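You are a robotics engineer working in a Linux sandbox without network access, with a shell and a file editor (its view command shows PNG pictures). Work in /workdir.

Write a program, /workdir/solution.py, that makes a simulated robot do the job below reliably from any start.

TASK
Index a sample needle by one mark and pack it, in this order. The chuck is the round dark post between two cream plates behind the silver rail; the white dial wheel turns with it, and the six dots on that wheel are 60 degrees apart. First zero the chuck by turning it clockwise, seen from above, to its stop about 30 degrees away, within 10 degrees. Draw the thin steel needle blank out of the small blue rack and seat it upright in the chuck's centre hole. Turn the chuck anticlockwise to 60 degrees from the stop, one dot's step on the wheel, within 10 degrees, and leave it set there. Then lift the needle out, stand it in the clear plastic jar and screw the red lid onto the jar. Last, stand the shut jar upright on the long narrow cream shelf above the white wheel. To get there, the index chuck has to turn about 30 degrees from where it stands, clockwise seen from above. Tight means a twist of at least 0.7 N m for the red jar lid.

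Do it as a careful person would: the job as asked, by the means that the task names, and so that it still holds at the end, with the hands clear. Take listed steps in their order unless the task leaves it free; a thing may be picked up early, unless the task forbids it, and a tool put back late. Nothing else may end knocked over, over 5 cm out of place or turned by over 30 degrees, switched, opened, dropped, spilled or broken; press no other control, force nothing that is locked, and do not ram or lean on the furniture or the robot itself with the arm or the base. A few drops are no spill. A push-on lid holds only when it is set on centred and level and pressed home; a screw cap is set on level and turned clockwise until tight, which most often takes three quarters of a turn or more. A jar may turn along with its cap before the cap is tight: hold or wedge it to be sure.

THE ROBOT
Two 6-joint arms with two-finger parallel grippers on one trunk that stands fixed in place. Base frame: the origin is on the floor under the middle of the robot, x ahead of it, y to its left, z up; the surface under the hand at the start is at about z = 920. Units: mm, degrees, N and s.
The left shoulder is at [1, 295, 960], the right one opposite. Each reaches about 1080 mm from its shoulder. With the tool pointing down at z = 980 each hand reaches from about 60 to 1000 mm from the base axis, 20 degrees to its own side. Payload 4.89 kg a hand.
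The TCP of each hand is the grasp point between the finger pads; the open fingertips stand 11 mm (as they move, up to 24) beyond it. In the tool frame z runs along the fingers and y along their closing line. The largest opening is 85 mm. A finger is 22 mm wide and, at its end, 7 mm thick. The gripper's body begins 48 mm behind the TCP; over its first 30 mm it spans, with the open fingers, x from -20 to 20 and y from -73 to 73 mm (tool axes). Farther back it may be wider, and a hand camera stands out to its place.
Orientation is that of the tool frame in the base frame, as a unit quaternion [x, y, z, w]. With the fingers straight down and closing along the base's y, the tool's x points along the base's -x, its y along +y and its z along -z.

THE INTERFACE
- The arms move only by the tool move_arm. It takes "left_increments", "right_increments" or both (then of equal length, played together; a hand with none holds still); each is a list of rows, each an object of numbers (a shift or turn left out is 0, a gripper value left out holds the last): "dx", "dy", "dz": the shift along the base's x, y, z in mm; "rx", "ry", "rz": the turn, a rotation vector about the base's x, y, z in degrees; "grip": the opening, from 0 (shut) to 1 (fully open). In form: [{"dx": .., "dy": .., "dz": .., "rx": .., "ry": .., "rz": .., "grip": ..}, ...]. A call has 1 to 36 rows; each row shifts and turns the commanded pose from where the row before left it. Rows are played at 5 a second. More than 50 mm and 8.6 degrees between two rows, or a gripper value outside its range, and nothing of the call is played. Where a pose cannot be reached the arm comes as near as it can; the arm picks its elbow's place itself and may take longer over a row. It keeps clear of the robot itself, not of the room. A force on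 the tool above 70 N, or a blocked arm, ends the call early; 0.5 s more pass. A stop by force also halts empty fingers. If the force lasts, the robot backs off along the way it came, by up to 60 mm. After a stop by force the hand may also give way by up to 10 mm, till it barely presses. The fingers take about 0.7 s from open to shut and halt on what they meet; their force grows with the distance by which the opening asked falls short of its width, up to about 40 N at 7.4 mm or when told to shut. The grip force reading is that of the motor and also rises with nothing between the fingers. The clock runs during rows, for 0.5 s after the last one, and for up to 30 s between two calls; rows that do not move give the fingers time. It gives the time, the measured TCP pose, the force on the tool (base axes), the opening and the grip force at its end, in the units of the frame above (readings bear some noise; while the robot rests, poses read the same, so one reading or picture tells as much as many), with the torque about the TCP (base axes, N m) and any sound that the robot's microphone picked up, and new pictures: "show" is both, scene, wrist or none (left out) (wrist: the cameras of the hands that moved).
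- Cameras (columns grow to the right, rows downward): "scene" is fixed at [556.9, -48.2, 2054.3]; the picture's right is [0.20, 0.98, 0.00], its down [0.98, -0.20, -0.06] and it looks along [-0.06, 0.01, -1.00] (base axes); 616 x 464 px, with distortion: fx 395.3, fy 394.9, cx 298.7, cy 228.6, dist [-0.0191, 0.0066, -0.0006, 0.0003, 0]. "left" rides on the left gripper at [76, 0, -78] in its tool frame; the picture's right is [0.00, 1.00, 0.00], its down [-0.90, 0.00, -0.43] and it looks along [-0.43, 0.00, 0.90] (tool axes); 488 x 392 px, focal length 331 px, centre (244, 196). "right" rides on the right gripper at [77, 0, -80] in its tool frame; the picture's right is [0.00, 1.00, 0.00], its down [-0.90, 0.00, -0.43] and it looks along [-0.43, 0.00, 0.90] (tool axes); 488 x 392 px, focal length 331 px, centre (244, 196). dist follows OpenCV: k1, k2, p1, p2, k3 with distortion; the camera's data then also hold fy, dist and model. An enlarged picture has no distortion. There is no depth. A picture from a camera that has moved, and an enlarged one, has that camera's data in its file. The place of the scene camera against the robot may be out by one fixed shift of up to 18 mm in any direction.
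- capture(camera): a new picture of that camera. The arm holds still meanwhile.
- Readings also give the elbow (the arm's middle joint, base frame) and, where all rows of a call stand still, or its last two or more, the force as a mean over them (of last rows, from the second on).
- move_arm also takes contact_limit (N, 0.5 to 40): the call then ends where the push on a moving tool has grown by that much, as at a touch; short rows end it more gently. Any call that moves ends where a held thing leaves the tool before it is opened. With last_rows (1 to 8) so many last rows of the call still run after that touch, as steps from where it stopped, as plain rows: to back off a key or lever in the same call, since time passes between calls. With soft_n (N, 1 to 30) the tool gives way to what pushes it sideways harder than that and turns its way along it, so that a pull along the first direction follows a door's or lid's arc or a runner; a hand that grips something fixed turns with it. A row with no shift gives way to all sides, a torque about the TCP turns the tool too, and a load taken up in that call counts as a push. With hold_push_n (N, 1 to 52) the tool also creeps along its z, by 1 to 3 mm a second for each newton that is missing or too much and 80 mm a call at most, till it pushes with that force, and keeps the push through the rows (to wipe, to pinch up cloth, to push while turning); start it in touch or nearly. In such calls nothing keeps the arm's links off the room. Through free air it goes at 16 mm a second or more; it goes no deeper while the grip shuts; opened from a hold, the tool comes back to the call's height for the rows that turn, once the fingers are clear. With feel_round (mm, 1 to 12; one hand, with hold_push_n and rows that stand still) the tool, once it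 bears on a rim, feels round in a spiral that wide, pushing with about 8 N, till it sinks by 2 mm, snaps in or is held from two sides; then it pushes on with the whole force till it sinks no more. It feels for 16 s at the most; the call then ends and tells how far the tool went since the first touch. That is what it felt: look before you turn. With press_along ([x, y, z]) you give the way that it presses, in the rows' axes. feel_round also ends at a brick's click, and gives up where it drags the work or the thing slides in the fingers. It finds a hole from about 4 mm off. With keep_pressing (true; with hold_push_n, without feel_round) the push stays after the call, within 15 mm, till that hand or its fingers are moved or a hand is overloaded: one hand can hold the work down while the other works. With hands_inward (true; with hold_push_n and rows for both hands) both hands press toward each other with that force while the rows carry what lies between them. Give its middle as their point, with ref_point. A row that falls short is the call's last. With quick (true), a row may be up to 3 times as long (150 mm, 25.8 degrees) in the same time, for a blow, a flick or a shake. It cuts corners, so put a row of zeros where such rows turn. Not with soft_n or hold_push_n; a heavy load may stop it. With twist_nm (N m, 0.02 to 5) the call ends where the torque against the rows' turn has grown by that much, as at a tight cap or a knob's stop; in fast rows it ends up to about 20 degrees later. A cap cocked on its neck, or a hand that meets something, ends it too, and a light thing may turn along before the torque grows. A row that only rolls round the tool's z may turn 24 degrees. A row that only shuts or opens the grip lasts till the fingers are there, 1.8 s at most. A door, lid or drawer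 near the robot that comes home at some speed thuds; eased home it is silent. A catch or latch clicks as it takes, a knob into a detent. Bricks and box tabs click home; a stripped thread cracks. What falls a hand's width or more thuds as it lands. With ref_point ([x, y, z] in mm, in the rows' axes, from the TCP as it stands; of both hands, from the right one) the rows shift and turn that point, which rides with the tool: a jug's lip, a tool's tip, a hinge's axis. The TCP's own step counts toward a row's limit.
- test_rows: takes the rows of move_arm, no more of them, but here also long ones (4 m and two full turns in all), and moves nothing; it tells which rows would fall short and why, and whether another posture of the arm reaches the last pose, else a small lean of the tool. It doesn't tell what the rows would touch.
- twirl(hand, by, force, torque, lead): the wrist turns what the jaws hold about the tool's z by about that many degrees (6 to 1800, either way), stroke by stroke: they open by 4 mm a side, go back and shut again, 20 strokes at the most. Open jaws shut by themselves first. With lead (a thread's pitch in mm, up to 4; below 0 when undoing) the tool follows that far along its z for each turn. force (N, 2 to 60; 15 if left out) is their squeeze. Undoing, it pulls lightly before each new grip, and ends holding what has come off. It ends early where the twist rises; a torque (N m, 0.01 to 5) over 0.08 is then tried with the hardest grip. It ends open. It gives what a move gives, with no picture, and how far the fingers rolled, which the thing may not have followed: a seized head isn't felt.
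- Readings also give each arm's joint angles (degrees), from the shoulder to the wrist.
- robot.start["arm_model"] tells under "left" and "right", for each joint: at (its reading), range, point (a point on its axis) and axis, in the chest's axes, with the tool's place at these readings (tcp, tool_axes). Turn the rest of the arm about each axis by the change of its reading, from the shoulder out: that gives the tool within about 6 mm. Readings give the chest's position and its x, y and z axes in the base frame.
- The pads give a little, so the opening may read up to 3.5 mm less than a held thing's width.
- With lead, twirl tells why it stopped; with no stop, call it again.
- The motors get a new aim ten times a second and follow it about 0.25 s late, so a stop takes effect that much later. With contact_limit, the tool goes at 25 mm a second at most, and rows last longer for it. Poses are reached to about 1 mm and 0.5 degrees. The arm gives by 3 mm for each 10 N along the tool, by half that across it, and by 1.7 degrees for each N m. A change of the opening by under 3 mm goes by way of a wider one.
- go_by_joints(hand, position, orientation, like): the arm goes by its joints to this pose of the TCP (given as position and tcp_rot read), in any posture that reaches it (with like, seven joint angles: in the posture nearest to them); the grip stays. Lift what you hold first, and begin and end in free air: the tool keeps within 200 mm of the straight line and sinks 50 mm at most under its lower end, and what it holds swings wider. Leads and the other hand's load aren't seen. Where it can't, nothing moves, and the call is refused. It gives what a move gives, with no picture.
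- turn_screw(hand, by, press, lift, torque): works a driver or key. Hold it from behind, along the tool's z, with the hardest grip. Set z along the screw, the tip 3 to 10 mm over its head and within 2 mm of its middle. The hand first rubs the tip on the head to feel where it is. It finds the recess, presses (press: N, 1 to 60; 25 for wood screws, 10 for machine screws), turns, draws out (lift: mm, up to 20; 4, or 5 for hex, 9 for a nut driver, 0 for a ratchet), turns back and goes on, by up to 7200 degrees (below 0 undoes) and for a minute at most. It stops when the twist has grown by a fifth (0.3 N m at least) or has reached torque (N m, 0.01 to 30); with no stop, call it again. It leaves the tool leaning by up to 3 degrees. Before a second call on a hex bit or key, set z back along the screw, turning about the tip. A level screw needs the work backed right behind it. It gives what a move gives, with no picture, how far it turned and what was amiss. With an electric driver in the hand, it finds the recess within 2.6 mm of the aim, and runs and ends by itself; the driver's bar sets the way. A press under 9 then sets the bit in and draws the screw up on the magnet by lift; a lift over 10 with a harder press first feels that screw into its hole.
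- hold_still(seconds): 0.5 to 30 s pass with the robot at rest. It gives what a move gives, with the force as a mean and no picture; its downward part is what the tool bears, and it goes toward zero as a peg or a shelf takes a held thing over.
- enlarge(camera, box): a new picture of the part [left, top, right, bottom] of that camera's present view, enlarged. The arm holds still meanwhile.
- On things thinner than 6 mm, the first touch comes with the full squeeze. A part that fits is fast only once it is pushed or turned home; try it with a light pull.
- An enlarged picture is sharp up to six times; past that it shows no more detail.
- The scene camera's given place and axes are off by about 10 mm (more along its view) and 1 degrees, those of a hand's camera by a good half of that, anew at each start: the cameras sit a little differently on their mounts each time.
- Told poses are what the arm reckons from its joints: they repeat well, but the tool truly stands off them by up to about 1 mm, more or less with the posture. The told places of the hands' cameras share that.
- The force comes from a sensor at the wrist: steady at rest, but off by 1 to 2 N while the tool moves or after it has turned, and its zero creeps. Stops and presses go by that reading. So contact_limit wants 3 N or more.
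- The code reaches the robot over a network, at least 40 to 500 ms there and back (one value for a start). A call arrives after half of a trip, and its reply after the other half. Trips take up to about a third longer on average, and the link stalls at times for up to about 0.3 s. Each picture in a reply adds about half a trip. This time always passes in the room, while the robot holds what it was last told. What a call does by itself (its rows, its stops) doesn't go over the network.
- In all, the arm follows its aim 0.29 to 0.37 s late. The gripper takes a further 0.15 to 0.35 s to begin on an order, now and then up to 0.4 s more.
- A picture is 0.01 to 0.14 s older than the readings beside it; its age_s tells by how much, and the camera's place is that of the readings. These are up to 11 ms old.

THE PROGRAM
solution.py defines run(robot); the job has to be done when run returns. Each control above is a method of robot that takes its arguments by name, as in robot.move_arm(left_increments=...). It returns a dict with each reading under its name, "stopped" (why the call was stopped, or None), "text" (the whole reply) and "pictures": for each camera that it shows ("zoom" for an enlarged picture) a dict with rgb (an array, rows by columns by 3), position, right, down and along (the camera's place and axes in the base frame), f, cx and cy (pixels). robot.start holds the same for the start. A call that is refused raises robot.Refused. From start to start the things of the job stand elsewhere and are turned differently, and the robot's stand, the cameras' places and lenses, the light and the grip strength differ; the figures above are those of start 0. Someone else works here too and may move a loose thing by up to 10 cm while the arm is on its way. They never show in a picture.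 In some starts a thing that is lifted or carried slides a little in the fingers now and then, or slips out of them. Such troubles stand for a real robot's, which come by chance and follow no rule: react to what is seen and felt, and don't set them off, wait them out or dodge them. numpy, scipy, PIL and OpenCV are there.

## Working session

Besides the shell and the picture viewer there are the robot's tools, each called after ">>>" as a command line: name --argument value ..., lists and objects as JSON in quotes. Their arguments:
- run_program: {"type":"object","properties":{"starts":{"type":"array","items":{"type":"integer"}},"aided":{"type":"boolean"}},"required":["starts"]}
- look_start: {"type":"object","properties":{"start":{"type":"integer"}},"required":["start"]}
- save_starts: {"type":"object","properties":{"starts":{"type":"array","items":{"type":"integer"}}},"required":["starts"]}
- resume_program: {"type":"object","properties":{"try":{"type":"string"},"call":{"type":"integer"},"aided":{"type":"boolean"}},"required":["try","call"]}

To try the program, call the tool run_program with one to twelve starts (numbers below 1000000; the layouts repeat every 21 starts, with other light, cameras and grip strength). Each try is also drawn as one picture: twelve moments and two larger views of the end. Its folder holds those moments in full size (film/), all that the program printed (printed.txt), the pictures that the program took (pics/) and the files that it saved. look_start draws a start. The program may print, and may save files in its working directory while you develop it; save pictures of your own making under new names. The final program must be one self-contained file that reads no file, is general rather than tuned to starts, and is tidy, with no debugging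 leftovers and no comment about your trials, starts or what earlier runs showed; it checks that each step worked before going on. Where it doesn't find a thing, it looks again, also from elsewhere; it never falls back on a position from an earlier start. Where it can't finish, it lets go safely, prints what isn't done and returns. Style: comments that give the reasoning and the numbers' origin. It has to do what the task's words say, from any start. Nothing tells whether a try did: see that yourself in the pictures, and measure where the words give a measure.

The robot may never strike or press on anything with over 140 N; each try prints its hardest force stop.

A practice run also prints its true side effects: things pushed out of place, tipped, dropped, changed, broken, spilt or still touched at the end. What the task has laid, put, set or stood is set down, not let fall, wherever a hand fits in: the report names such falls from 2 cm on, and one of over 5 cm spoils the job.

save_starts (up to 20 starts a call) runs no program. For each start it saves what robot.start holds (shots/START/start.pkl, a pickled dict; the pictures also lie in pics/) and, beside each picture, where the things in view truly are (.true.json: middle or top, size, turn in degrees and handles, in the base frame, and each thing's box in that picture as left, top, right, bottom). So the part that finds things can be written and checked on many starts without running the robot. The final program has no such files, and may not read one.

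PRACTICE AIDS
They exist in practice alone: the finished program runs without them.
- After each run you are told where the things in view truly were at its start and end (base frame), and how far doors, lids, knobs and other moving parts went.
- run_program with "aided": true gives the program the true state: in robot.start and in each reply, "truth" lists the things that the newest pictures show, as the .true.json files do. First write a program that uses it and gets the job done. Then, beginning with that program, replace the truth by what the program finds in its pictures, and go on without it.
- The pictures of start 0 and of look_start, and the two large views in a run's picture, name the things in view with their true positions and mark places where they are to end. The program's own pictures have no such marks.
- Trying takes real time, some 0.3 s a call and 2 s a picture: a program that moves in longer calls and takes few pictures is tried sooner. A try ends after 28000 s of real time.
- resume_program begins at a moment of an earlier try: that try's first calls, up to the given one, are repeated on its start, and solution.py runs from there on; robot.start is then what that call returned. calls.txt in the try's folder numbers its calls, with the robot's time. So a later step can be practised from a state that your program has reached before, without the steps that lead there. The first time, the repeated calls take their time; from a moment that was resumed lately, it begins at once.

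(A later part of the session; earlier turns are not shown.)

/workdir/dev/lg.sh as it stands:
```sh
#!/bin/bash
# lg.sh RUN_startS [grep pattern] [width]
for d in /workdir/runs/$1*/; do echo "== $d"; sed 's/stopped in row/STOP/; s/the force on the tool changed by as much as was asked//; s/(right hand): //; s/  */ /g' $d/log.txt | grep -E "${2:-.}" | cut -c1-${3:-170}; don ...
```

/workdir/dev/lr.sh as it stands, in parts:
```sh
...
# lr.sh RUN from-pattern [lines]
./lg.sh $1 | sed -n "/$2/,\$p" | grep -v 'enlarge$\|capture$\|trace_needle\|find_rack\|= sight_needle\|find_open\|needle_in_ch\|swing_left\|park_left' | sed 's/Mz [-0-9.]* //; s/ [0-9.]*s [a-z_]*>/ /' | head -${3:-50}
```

```bash
cd /workdir/dev && ./lg.sh 039 'TROUBLE|darkest|sight_fallen|= pick_up|make_room>grip|TRUE needle blank' 110
```

```text
== /workdir/runs/039_start0/
 TRUE needle blank [366. 167. 986. 3.] -90.0 
 TRUE needle blank [ 449. -225. 922. 90.] -147.0 
 darkest_line_in 0.07 
 darkest_line_in 0.10 
 darkest_line_in 0.06 
60 106.5s sight_fallen_needle>hover_over r [ 448.9 -226.3 1230.8] F[-0.4 -1. -0.1] Mz -0.02 o24.1 j6 8 
61 sight_fallen_needle>hover_over capture
62 109.5s sight_fallen_needle>look_along r [ 450. -225.6 1120.3] F[-0.2 -0.1 0.3] Mz 0.01 o24.1 j6 66 
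63 sight_fallen_needle>look_along capture
64 111.4s sight_fallen_needle>look_along r [ 524.8 -177. 1119.6] F[-0.6 -0.1 0.2] Mz 0.0 o24.1 j6 69 
65 sight_fallen_needle>look_along capture
 = sight_fallen_needle ([ 449.4 -226.5 921.7] -56.73 0.51)
 = pick_up_needle ([ 5.4 0. 24.3] 19.49 1.00)
 TRUE needle blank [ 384. -106. 922. 90.] -43.0 
!!! TROUBLE what the right hand held has slipped out
 darkest_line_in 0.07 
 darkest_line_in 0.15 
 darkest_line_in 0.06 
100 182.1s make_room>grip r [ 459.7 -1.7 1030.4] F[-0.5 0. -1. ] Mz -0.02 o59.5 j6 33 
107 193.9s sight_fallen_needle>hover_over r [ 384.4 -106.3 1230.8] F[0.1 0.3 0.1] Mz 0.01 o85.0 j6 27 
108 sight_fallen_needle>hover_over capture
109 196.6s sight_fallen_needle>look_along r [ 383.7 -107.4 1120.5] F[-0.2 -0.4 -0.5] Mz 0.0 o85.0 j6 -21 
110 sight_fallen_needle>look_along capture
111 198.6s sight_fallen_needle>look_along r [ 449.8 -167.5 1119.6] F[-0.5 -0.5 -0.8] Mz -0.01 o85.0 j6 -31 
112 sight_fallen_needle>look_along capture
 = sight_fallen_needle ([ 383.7 -106.7 921.9] 47.26 -0.19)
 = pick_up_needle ([-5.3 0. 24.1] -19.81 -1.00)
 TRUE needle blank [ 460. -33. 1168. 90.] -46.0 in tool [-6.2 -0.3 26.6]
!!! TROUBLE what the right hand held has slipped out
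 TRUE needle blank [503. -13. 922. 90.] -12.0 
 darkest_line_in 0.08 
 darkest_line_in 0.13 
 darkest_line_in 0.05 
156 294.4s make_room>grip r [ 469.1 29.7 1030.5] F[-1.1 -0.5 0.6] Mz -0.01 o59.5 j6 35 
163 308.4s sight_fallen_needle>hover_over r [ 499.6 -31.3 1229.6] F[-0.3 -0.4 -0.5] Mz 0.01 o85.0 j6 28 
164 sight_fallen_needle>hover_over capture
165 310.0s sight_fallen_needle>hover_over r [ 502.7 -12.7 1229.7] F[ 0.4 -0.2 -0.1] Mz -0.01 o85.0 j6 29 
166 sight_fallen_needle>hover_over capture
167 313.6s sight_fallen_needle>look_along r [ 502.7 -14.3 1120. ] F[-0.3 -1.5 -0.7] Mz -0.02 o85.0 j6 -48 
168 sight_fallen_needle>look_along capture
169 315.6s sight_fallen_needle>look_along r [ 415.1 6. 1120.1] F[ 0.1 -1.4 -1.2] Mz -0.02 o85.0 j6 -41 
170 sight_fallen_needle>look_along capture
 = sight_fallen_needle ([503.1 -13.3 921.8] 77.57 -0.01)
 = pick_up_needle ([-32.4 0. 38.2] 20.01 1.00)
 TRUE needle blank [ 264. -210. 954. 61.] 65.0 
 TRUE needle blank [ 128. -193. 48. 90.] -141.0 
!!! TROUBLE what the right hand held has slipped out
 darkest_line_in 0.08 
 darkest_line_in 0.09 
 darkest_line_in 0.07 
!!! TROUBLE the needle is not to be seen
 darkest_line_in 0.08 
 darkest_line_in 0.09 
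 darkest_line_in 0.06 
!!! TROUBLE the needle is not to be seen
 darkest_line_in 0.08 
 darkest_line_in 0.08 
 darkest_line_in 0.06 
!!! TROUBLE the needle is not to be seen
 darkest_line_in 0.08 
 darkest_line_in 0.09 
 darkest_line_in 0.06 
!!! TROUBLE the needle is not to be seen
 darkest_line_in 0.08 
 darkest_line_in 0.09 
 darkest_line_in 0.07 
!!! TROUBLE the needle is not to be seen
== /workdir/runs/039_start11/
 TRUE needle blank [440. 149. 986. 2.] -90.0 
 TRUE needle blank [478. -30. 922. 90.] -148.0 
 darkest_line_in 0.10 
 darkest_line_in 0.08 
 darkest_line_in 0.16 
60 103.9s sight_fallen_needle>hover_over r [ 478.4 -31.6 1230.3] F[ 0.9 -1.2 0.7] Mz 0.03 o24.0 j6 29 
61 sight_fallen_needle>hover_over capture
62 106.8s sight_fallen_needle>look_along r [ 478.9 -30.4 1120.1] F[ 1.9 -4.2 3.1] Mz 0.0 o24.0 j6 87 
63 sight_fallen_needle>look_along capture
64 108.7s sight_fallen_needle>look_along r [ 402.1 -80. 1119.4] F[ 2.2 -3. 3.1] Mz 0.03 o24.0 j6 87 
65 sight_fallen_needle>look_along capture
 = sight_fallen_needle ([478. -31.5 922.8] -57.76 0.32)
 = pick_up_needle ([ 5.3 0. 24. ] 19.68 1.00)
 TRUE needle blank [ 338. -122. 922. 90.] -26.0 
!!! TROUBLE the left arm did not come to its posture
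!!! TROUBLE what the right hand held has slipped out
== /workdir/runs/039_start17/
 TRUE needle blank [366. 105. 986. 3.] -90.0 
 TRUE needle blank [ 451. -231. 922. 90.] -150.0 
 darkest_line_in 0.04 
 darkest_line_in 0.13 
 darkest_line_in 0.23 
65 109.5s make_room>grip r [ 464.9 -107.5 1029.9] F[ 2.6 2. -0.9] Mz 0.05 o58.0 j6 22 
72 120.9s sight_fallen_needle>hover_over r [ 453.3 -232. 1230.5] F[0.8 0.8 0.1] Mz 0.0 o85.2 j6 7 
73 sight_fallen_needle>hover_over capture
74 123.9s sight_fallen_needle>look_along r [ 452. -232.5 1119.6] F[-3.9 -2.4 3.3] Mz -0.06 o84.8 j6 68 
75 sight_fallen_needle>look_along capture
76 125.7s sight_fallen_needle>look_along r [ 530.8 -187.4 1119.8] F[-4.4 -2.5 2.9] Mz -0.06 o84.8 j6 72 
77 sight_fallen_needle>look_along capture
 = sight_fallen_needle ([ 452.7 -232.7 921.5] -59.94 0.76)
 = pick_up_needle ([ 4.8 -0. 24.3] 19.24 1.00)
 TRUE needle blank [ 417. -151. 934. 97.] -133.0 
 TRUE needle blank [ 418. -146. 922. 90.] -138.0 
!!! TROUBLE what the right hand held has slipped out
 darkest_line_in 0.03 
 darkest_line_in 0.16 
 darkest_line_in 0.23 
112 193.7s make_room>grip r [ 465.6 -67. 1030.1] F[ 3.6 3. -3.2] Mz 0.06 o58.0 j6 27 
119 206.3s sight_fallen_needle>hover_over r [ 419.5 -147.1 1229.2] F[0.5 0.8 0.2] Mz 0.01 o85.2 j6 20 
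120 sight_fallen_needle>hover_over capture
121 209.0s sight_fallen_needle>look_along r [ 420.1 -146.6 1120.5] F[-3.3 -1.7 2.1] Mz -0.03 o84.8 j6 68 
122 sight_fallen_needle>look_along capture
123 210.8s sight_fallen_needle>look_along r [ 486.1 -88.4 1119.8] F[-3. -1.7 2. ] Mz -0.05 o84.8 j6 72 
124 sight_fallen_needle>look_along capture
 = sight_fallen_needle ([ 419.5 -147.9 920.5] -48.19 0.39)
 TRUE needle blank [ 420. -144. 922. 90.] 42.0 in tool [ 8.2 1.6 25.7]
 TRUE needle blank [ 422. -142. 922. 90.] 42.0 in tool [ 8.8 5.1 24.3]
!!! TROUBLE the right hand missed the needle
 darkest_line_in 0.04 
 darkest_line_in 0.16 
 darkest_line_in 0.22 
149 262.6s sight_fallen_needle>hover_over r [ 424.1 -143.2 1229.7] F[ 2.5 3. -3. ] Mz 0.05 o24.0 j6 20 
150 sight_fallen_needle>hover_over capture
151 265.2s sight_fallen_needle>look_along r [ 424.4 -143.8 1120. ] F[-0.4 1. -1.2] Mz 0.01 o24.0 j6 68 
152 sight_fallen_needle>look_along capture
153 267.0s sight_fallen_needle>look_along r [ 490.6 -82.9 1119.1] F[-0.4 0.1 -1.9] Mz -0.01 o24.0 j6 72 
154 sight_fallen_needle>look_along capture
 = sight_fallen_needle ([ 424.4 -143.8 921.9] -48.22 0.18)
 = pick_up_needle ([ 6.1 -0. 23.9] 19.82 1.00)
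 TRUE needle blank [ 400. -128. 922. 90.] 30.0 
!!! TROUBLE what the right hand held has slipped out
 darkest_line_in 0.04 
 darkest_line_in 0.17 
 darkest_line_in 0.21 
183 322.6s sight_fallen_needle>hover_over r [ 401.9 -128.7 1229.8] F[ 2.6 3.1 -3.3] Mz 0.05 o24.0 j6 23 
184 sight_fallen_needle>hover_over capture
185 325.6s sight_fallen_needle>look_along r [ 400.9 -129. 1120.4] F[-2.1 -0.1 -0.4] Mz -0.01 o24.0 j6 83 
186 sight_fallen_needle>look_along capture
187 327.4s sight_fallen_needle>look_along r [ 479.1 -84.7 1120. ] F[-2.3 0.1 -1.1] Mz -0.01 o24.0 j6 84 
188 sight_fallen_needle>look_along capture
 = sight_fallen_needle ([ 401.2 -129.5 921.3] -60.32 0.68)
!!! TROUBLE the right hand missed the needle
 darkest_line_in 0.04 
 darkest_line_in 0.16 
 darkest_line_in 0.22 
213 377.3s sight_fallen_needle>hover_over r [ 401.7 -129.2 1230.1] F[ 4.5 2.9 -4.8] Mz 0.04 o24.0 j6 23 
214 sight_fallen_needle>hover_over capture
215 380.4s sight_fallen_needle>look_along r [ 401.4 -129.2 1120.2] F[-0.3 0.5 -1.6] Mz 0.0 o24.0 j6 83 
216 sight_fallen_needle>look_along capture
217 382.2s sight_fallen_needle>look_along r [ 478.9 -85.2 1119.8] F[-0.4 -0.4 -1.7] Mz -0.03 o24.0 j6 84 
218 sight_fallen_needle>look_along capture
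 = sight_fallen_needle ([ 401.1 -129.5 921.6] -60.53 -0.11)
!!! TROUBLE the right hand missed the needle
 darkest_line_in 0.04 
 darkest_line_in 0.17 
 darkest_line_in 0.21 
243 433.6s sight_fallen_needle>hover_over r [ 400.8 -129.9 1229.9] F[ 4.8 2.8 -3.5] Mz 0.04 o24.0 j6 23 
244 sight_fallen_needle>hover_over capture
245 436.6s sight_fallen_needle>look_along r [ 400.7 -129.8 1120.1] F[ 0. 0.4 -1.1] Mz -0.01 o24.0 j6 83 
246 sight_fallen_needle>look_along capture
247 438.4s sight_fallen_needle>look_along r [ 479.8 -86.3 1119.9] F[-0.4 0.2 -1. ] Mz -0.02 o24.0 j6 85 
248 sight_fallen_needle>look_along capture
 = sight_fallen_needle ([ 401.1 -130. 922.3] -60.60 -0.05)
 = pick_up_needle ([ 5.1 0. 23.7] 20.05 1.00)
 TRUE needle blank [ 430. -60. 1211. 180.] 53.0 
 TRUE needle blank [ 430. -60. 1209. 180.] 53.0 in tool [ 0.6 -0.1 88.9]
 TRUE needle blank [453. 15. 983. 169.] 11.0 in tool [11.7 3.4 82.4]
 darkest_line_in 0.11 
 darkest_line_in 0.17 
 darkest_line_in 0.90 
== /workdir/runs/039_start18/
 TRUE needle blank [416. 174. 986. 3.] -90.0 
 TRUE needle blank [481. 102. 944. 68.] -18.0 
 darkest_line_in 0.05 
 darkest_line_in 0.10 
 darkest_line_in 0.07 
65 111.2s make_room>grip r [ 398.3 14.7 1030.6] F[-1.3 1.6 4. ] Mz 0.07 o59.6 j6 38 
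72 122.9s sight_fallen_needle>hover_over r [ 485.2 102.2 1229.6] F[ 0.3 -0.2 -0.2] Mz 0.0 o85.1 j6 40 
73 sight_fallen_needle>hover_over capture
74 126.2s sight_fallen_needle>look_along r [ 485.4 102.8 1119.9] F[ 1. -2.6 -4.6] Mz -0.08 o85.1 j6 -34 
75 sight_fallen_needle>look_along capture
76 128.1s sight_fallen_needle>look_along r [ 393.7 130.5 1119.8] F[ 1.8 -2.9 -5.3] Mz -0.09 o85.1 j6 -31 
77 sight_fallen_needle>look_along capture
 = sight_fallen_needle ([480.4 104.5 945.2] 77.97 21.92)
 = pick_up_needle ([ 5. -0. 11.3] -21.92 -1.00)
 TRUE needle blank [ 431. -60. 1208. 0.] -61.0 
 TRUE needle blank [ 431. -60. 1206. 0.] -61.0 in tool [ 0. -0.7 84. ]
 TRUE needle blank [388. -28. 984. 1.] -102.0 in tool [-1.3 -1.5 80.1]
 TRUE needle blank [393. -37. 983. 11.] -103.0 in tool [ -6.3 -10.6 90. ]
 darkest_line_in 0.88 
== /workdir/runs/039_start19/
 TRUE needle blank [366. 196. 986. 3.] -90.0 
 TRUE needle blank [ 488. -128. 922. 90.] 145.0 
 darkest_line_in 0.05 
 darkest_line_in 0.17 
 darkest_line_in 0.41 
65 128.9s make_room>grip r [ 309. 92.8 1029.6] F[-0.7 -1.3 0.7] Mz 0.02 o59.3 j6 51 
72 143.2s sight_fallen_needle>hover_over r [ 486.1 -127.3 1229.6] F[-0.5 -0.2 0.4] Mz 0.0 o85.0 j6 19 
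73 sight_fallen_needle>hover_over capture
74 146.6s sight_fallen_needle>look_along r [ 487.2 -126.6 1119.8] F[ 0.1 1.1 -0.4] Mz -0.01 o85.0 j6 -36 
75 sight_fallen_needle>look_along capture
76 149.1s sight_fallen_needle>look_along r [ 413.9 -76.2 1120.7] F[ 0.4 1.1 -1. ] Mz -0.02 o85.0 j6 -26 
77 sight_fallen_needle>look_along capture
 = sight_fallen_needle ([ 487.2 -126.9 921. ] 55.05 -0.18)
 = pick_up_needle ([-18.2 -0. 33.6] 20.18 1.00)
 TRUE needle blank [ 430. -61. 1213. 178.] 25.0 
 TRUE needle blank [ 430. -61. 1211. 178.] 25.0 in tool [ 0.8 -0.5 83.5]
 TRUE needle blank [311. -28. 922. 90.] 76.0 
!!! TROUBLE what the right hand held has slipped out
 darkest_line_in 0.03 
 darkest_line_in 0.17 
 darkest_line_in 0.26 
134 286.7s make_room>grip r [ 377.6 14.7 1030.4] F[-0.4 -1. 0.7] Mz 0.03 o58.9 j6 39 
141 300.6s sight_fallen_needle>hover_over r [ 310.9 -27.2 1229.8] F[0.7 0.7 0. ] Mz 0.02 o85.0 j6 41 
142 sight_fallen_needle>hover_over capture
143 303.2s sight_fallen_needle>look_along r [ 311.2 -26.9 1120.2] F[ 0.3 0.4 -0.1] Mz 0.02 o85.0 j6 54 
144 sight_fallen_needle>look_along capture
145 305.6s sight_fallen_needle>look_along r [ 290.8 -114.3 1119.6] F[ 0.4 -0.1 0.3] Mz 0.01 o85.0 j6 46 
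146 sight_fallen_needle>look_along capture
 = sight_fallen_needle ([311.4 -26.6 921.5] -13.53 0.17)
 TRUE needle blank [312. -26. 922. 90.] 77.0 in tool [-4.8 0.2 23.5]
 = pick_up_needle ([-4.6 -0. 24.2] -20.17 -1.00)
 TRUE needle blank [ 430. -60. 1210. 0.] -174.0 
 TRUE needle blank [438. 77. 984. 0.] 135.0 in tool [ 0.5 0.7 80.9]
 TRUE needle blank [436. 87. 983. 10.] 135.0 in tool [ 2.4 10.4 89.8]
 darkest_line_in 0.03 
 darkest_line_in 1.14 
== /workdir/runs/039_start20/
 TRUE needle blank [366. 186. 986. 3.] -90.0 
!!! TROUBLE the right hand can't reach [ 398. -158. 1060.]
!!! TROUBLE the right hand can't reach [ 400. -158. 1230.]
 TRUE needle blank [477. 196. 951. 119.] -114.0 
== /workdir/runs/039_start3/
 TRUE needle blank [415. 98. 986. 3.] -90.0 
 TRUE needle blank [460. 20. 922. 90.] -44.0 
 darkest_line_in 0.03 
 darkest_line_in 0.16 
 darkest_line_in 0.05 
65 106.2s make_room>grip r [ 334. -26.5 1030.6] F[1.7 0.6 0.1] Mz 0.01 o59.6 j6 39 
72 117.8s sight_fallen_needle>hover_over r [ 459.8 18.7 1229.5] F[-0.4 -0.7 0.5] Mz 0.0 o85.1 j6 35 
73 sight_fallen_needle>hover_over capture
74 120.3s sight_fallen_needle>look_along r [ 460.3 19.3 1119.8] F[-2.3 -2.1 1.9] Mz 0.01 o85.1 j6 -11 
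75 sight_fallen_needle>look_along capture
76 122.1s sight_fallen_needle>look_along r [ 524.1 -43.5 1120.9] F[-2.1 -1.9 1.2] Mz -0.02 o85.1 j6 -20 
77 sight_fallen_needle>look_along capture
 = sight_fallen_needle ([459.9 18.7 923.1] 45.82 -0.15)
 = pick_up_needle ([23.8 -0. 16.2] 20.15 -1.00)
 TRUE needle blank [ 461. -32. 1173. 90.] -50.0 in tool [26.6 0.5 26.7]
!!! TROUBLE what the right hand held has slipped out
 TRUE needle blank [511. 78. 922. 90.] 171.0 
 darkest_line_in 0.04 
 darkest_line_in 0.21 
 darkest_line_in 0.05 
116 208.9s sight_fallen_needle>hover_over r [ 512.1 76.9 1229.9] F[ 1.6 3.2 -1.4] Mz 0.0 o23.9 j6 37 
117 sight_fallen_needle>hover_over capture
118 212.2s sight_fallen_needle>look_along r [ 511.2 78.2 1119.5] F[-0.8 -0.5 1.1] Mz 0.02 o23.9 j6 -44 
119 sight_fallen_needle>look_along capture
120 214.0s sight_fallen_needle>look_along r [ 421.7 91.6 1120.1] F[-0.3 -0.2 0.5] Mz -0.01 o23.9 j6 -38 
121 sight_fallen_needle>look_along capture
 = sight_fallen_needle ([510.9 77.6 922.3] 80.77 0.48)
 = pick_up_needle ([-32.4 -0. 37.7] 19.52 1.00)
 TRUE needle blank [ 430. -60. 1209. 1.] 25.0 
 TRUE needle blank [332. -85. 984. 2.] -13.0 in tool [ 1.9 1.9 83.6]
 TRUE needle blank [330. -77. 983. 10.] -13.0 in tool [ 4.5 11.1 90.5]
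 darkest_line_in 0.04 
 darkest_line_in 0.98 
== /workdir/runs/039_start9/
 TRUE needle blank [366. 220. 986. 3.] -90.0 
 TRUE needle blank [483. 188. 922. 90.] 165.0 
 darkest_line_in 0.06 
 darkest_line_in 0.16 
 darkest_line_in 0.09 
65 112.3s make_room>grip r [ 398.8 103.7 1030.2] F[0.4 1.1 1.8] Mz 0.02 o59.2 j6 44 
72 124.1s sight_fallen_needle>hover_over r [ 483.7 187.4 1229.8] F[-0.3 -0.5 0.1] Mz -0.01 o85.2 j6 45 
73 sight_fallen_needle>hover_over capture
74 127.6s sight_fallen_needle>look_along r [ 483.5 187.1 1119.9] F[0.5 1.5 3. ] Mz 0.02 o85.2 j6 -30 
75 sight_fallen_needle>look_along capture
76 129.4s sight_fallen_needle>look_along r [ 570.4 163.7 1119.3] F[0.3 1.4 2.6] Mz 0.02 o85.2 j6 -36 
77 sight_fallen_needle>look_along capture
 = sight_fallen_needle ([483.9 187.3 921.5] 74.84 -0.13)
 = pick_up_needle ([ 5.4 0. 24.3] 20.13 1.00)
 TRUE needle blank [ 430. -59. 1211. 180.] 39.0 
 TRUE needle blank [410. 43. 984. 179.] -5.0 in tool [-1.4 0.8 80.6]
 TRUE needle blank [403. 33. 983. 169.] -6.0 in tool [ 5.3 -8.9 89.8]
 darkest_line_in 0.95 
```

```bash
cd /workdir/dev && for s in 20 11; do ./lg.sh 039_start$s . 200| grep -B3 TROUBLE | grep -v 'capture\|enlarge'; done; for s in 0 17 3 19; do echo == $s; ./lg.sh 039_start$s . 150| grep -v 'TRUE\|= pick' | grep -B4 'TROUBLE \(what\|the right hand mi\)' | grep -v 'release r\|TROUBLE' | sed 's/Mz [-0-9.]* //; s/ [0-9.]*s [a-z_]*>/ /'; done
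```

```text
36 64.9s draw_needle r [ 366.3 185.8 1229.3] F[-0.6 -0.2 -0.3] Mz -0.01 o3.1 j6 96 
37 68.2s r [ 397.6 -157.5 1230. ] F[ 0.5 -1.5 -0.6] Mz -0.04 o3.1 j6 10 
38 70.3s r [ 399.5 -157.6 1066.1] F[ 1.4 -1.6 14.4] Mz -0.05 o3.1 j6 10 
!!! TROUBLE the right hand can't reach [ 398. -158. 1060.]
39 72.5s search r [ 398.7 -158.2 1224.6] F[-0.3 -1.4 -0.9] Mz -0.01 o3.1 j6 11 
!!! TROUBLE the right hand can't reach [ 400. -158. 1230.]
73 129.7s rescue_needle>roll_over r [ 399.5 -88.9 1194.5] F[-2.5 4.1 -3.7] Mz -0.23 o2.8 j6 -16 
74 130.6s roll_over>swing_left l [ 379.9 550. 1302.8] F[2.6 5.8 3.6] Mz -0.32 o85.2 j6 0 STOP 1 the held thing left the tool {'heard': 'thud'}
 TRUE needle blank [ 338. -122. 922. 90.] -26.0 
!!! TROUBLE the left arm did not come to its posture
75 132.0s let_go r [ 399. -89. 1229.9] F[-2.6 4.2 -4.7] Mz -0.24 o0.0 j6 -16 
76 133.8s let_go>release r [ 399.1 -89. 1229.8] F[-2.8 4.8 -4.5] Mz -0.26 o4.0 j6 -16 
!!! TROUBLE what the right hand held has slipped out
== 0
71 pick_up_needle r [ 446.8 -224.5 946.4] F[0. 0.4 0.3] o3.1 j6 75 
72 roll_over r [ 446.6 -224.3 1194.2] F[-0.3 -0.2 -0.3] o2.8 j6 75 
73 roll_over r [ 399.8 -88.4 1193.9] F[-0.8 -2.1 -1.6] o0.0 j6 -17 STOP 15 the held thing left the tool {'heard': 'thud'}
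--
123 roll_over l [ 424.6 -52.1 1169.9] F[-5.7 -3.5 1.9] o42.7 j6 90 
124 release l [ 424.7 -52. 1169.4] F[-4.6 -3.9 2.2] o2.8 j6 90 
125 roll_over r [ 462.5 -30.2 1201.6] F[-0.1 -0.3 0.5] o0.0 j6 -10 STOP 3 the held thing left the tool 
--
176 pick_up_needle r [494. -55.9 946.5] F[-0.5 -0.2 0.5] o3.1 j6 -57 
177 roll_over r [ 493.3 -55.8 1193.5] F[ 0.1 -0.1 -0.5] o2.8 j6 -57 
178 roll_over r [ 400.9 -102. 1193.3] F[ 1. 0.9 -0.4] o0.0 j6 -29 STOP 6 the held thing left the tool {'heard': 'thud, thu
== 17
83 pick_up_needle r [ 450.8 -229.5 946. ] F[-0.6 0.4 0.3] o3.2 j6 78 
84 roll_over r [ 450.5 -229.7 1194.7] F[-0.4 -0.1 -0.9] o2.8 j6 78 
85 roll_over r [ 432.5 -179.5 1194. ] F[ 3.1 1.6 -2.3] o0.0 j6 44 STOP 7 the held thing left the tool {'heard': 'thud'}
--
127 feel r [ 418. -144.6 952.4] F[-0.3 0.9 -0.6] o13.6 j6 78 STOP 24 
128 pick_up_needle r [ 418.1 -144.7 947.3] F[ 0.1 0.7 -0.2] o13.6 j6 78 
129 grip r [ 417.9 -144.3 948.9] F[-0.4 1.1 2.8] o0.0 j6 78 
--
159 grip r [ 422.4 -141.4 946.3] F[-4.5 0.5 12.1] o2.8 j6 78 
160 pick_up_needle r [ 423.1 -141.8 946.5] F[-0.9 0.3 0.5] o2.8 j6 78 
161 roll_over r [ 422.9 -141.7 1169.5] F[0.4 0.5 0.3] o0.0 j6 78 STOP 11 the held thing left the tool {'heard': 'thud'}
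--
191 feel r [ 399.7 -126.3 961.2] F[0.2 0.1 0.7] o14.0 j6 95 STOP 21 
192 pick_up_needle r [ 399.7 -125.4 959.9] F[-0.3 1.8 7.9] o14.0 j6 95 
193 grip r [ 399.4 -127.2 956.3] F[ 0.6 0.2 -0.8] o0.0 j6 95 
--
221 feel r [ 399.9 -126.3 953.6] F[-0.2 0.7 1. ] o14.0 j6 95 STOP 24 
222 pick_up_needle r [ 400.1 -125.4 952.9] F[ 0.3 0.6 11.3] o14.0 j6 95 
223 grip r [ 400. -126.1 949.1] F[-0.2 1.6 2.9] o0.0 j6 95 
== 3
88 roll_over l [ 424.2 -51.7 1170.5] F[ 1.1 -1.9 -1.1] o43.2 j6 90 
89 release l [ 424.2 -51.8 1170. ] F[ 1.1 -2.6 -2.7] o3.2 j6 91 
90 roll_over r [ 472.9 -21.8 1207.3] F[0.5 0.9 0.4] o0.0 j6 -13 STOP 4 the held thing left the tool 
== 19
102 swing_left l [ 225.9 117.9 1302.5] F[1.8 3.1 2.4] o84.6 j6 0 
103 swing_left l [ 380.4 550.3 1302.6] F[0.8 1.4 0.9] o84.6 j6 0 
104 hover_over r [ 377.3 -40.1 1230.5] F[-0.3 -1.4 0.9] o0.0 j6 34 STOP 7 the held thing left the tool {'heard': 't
```

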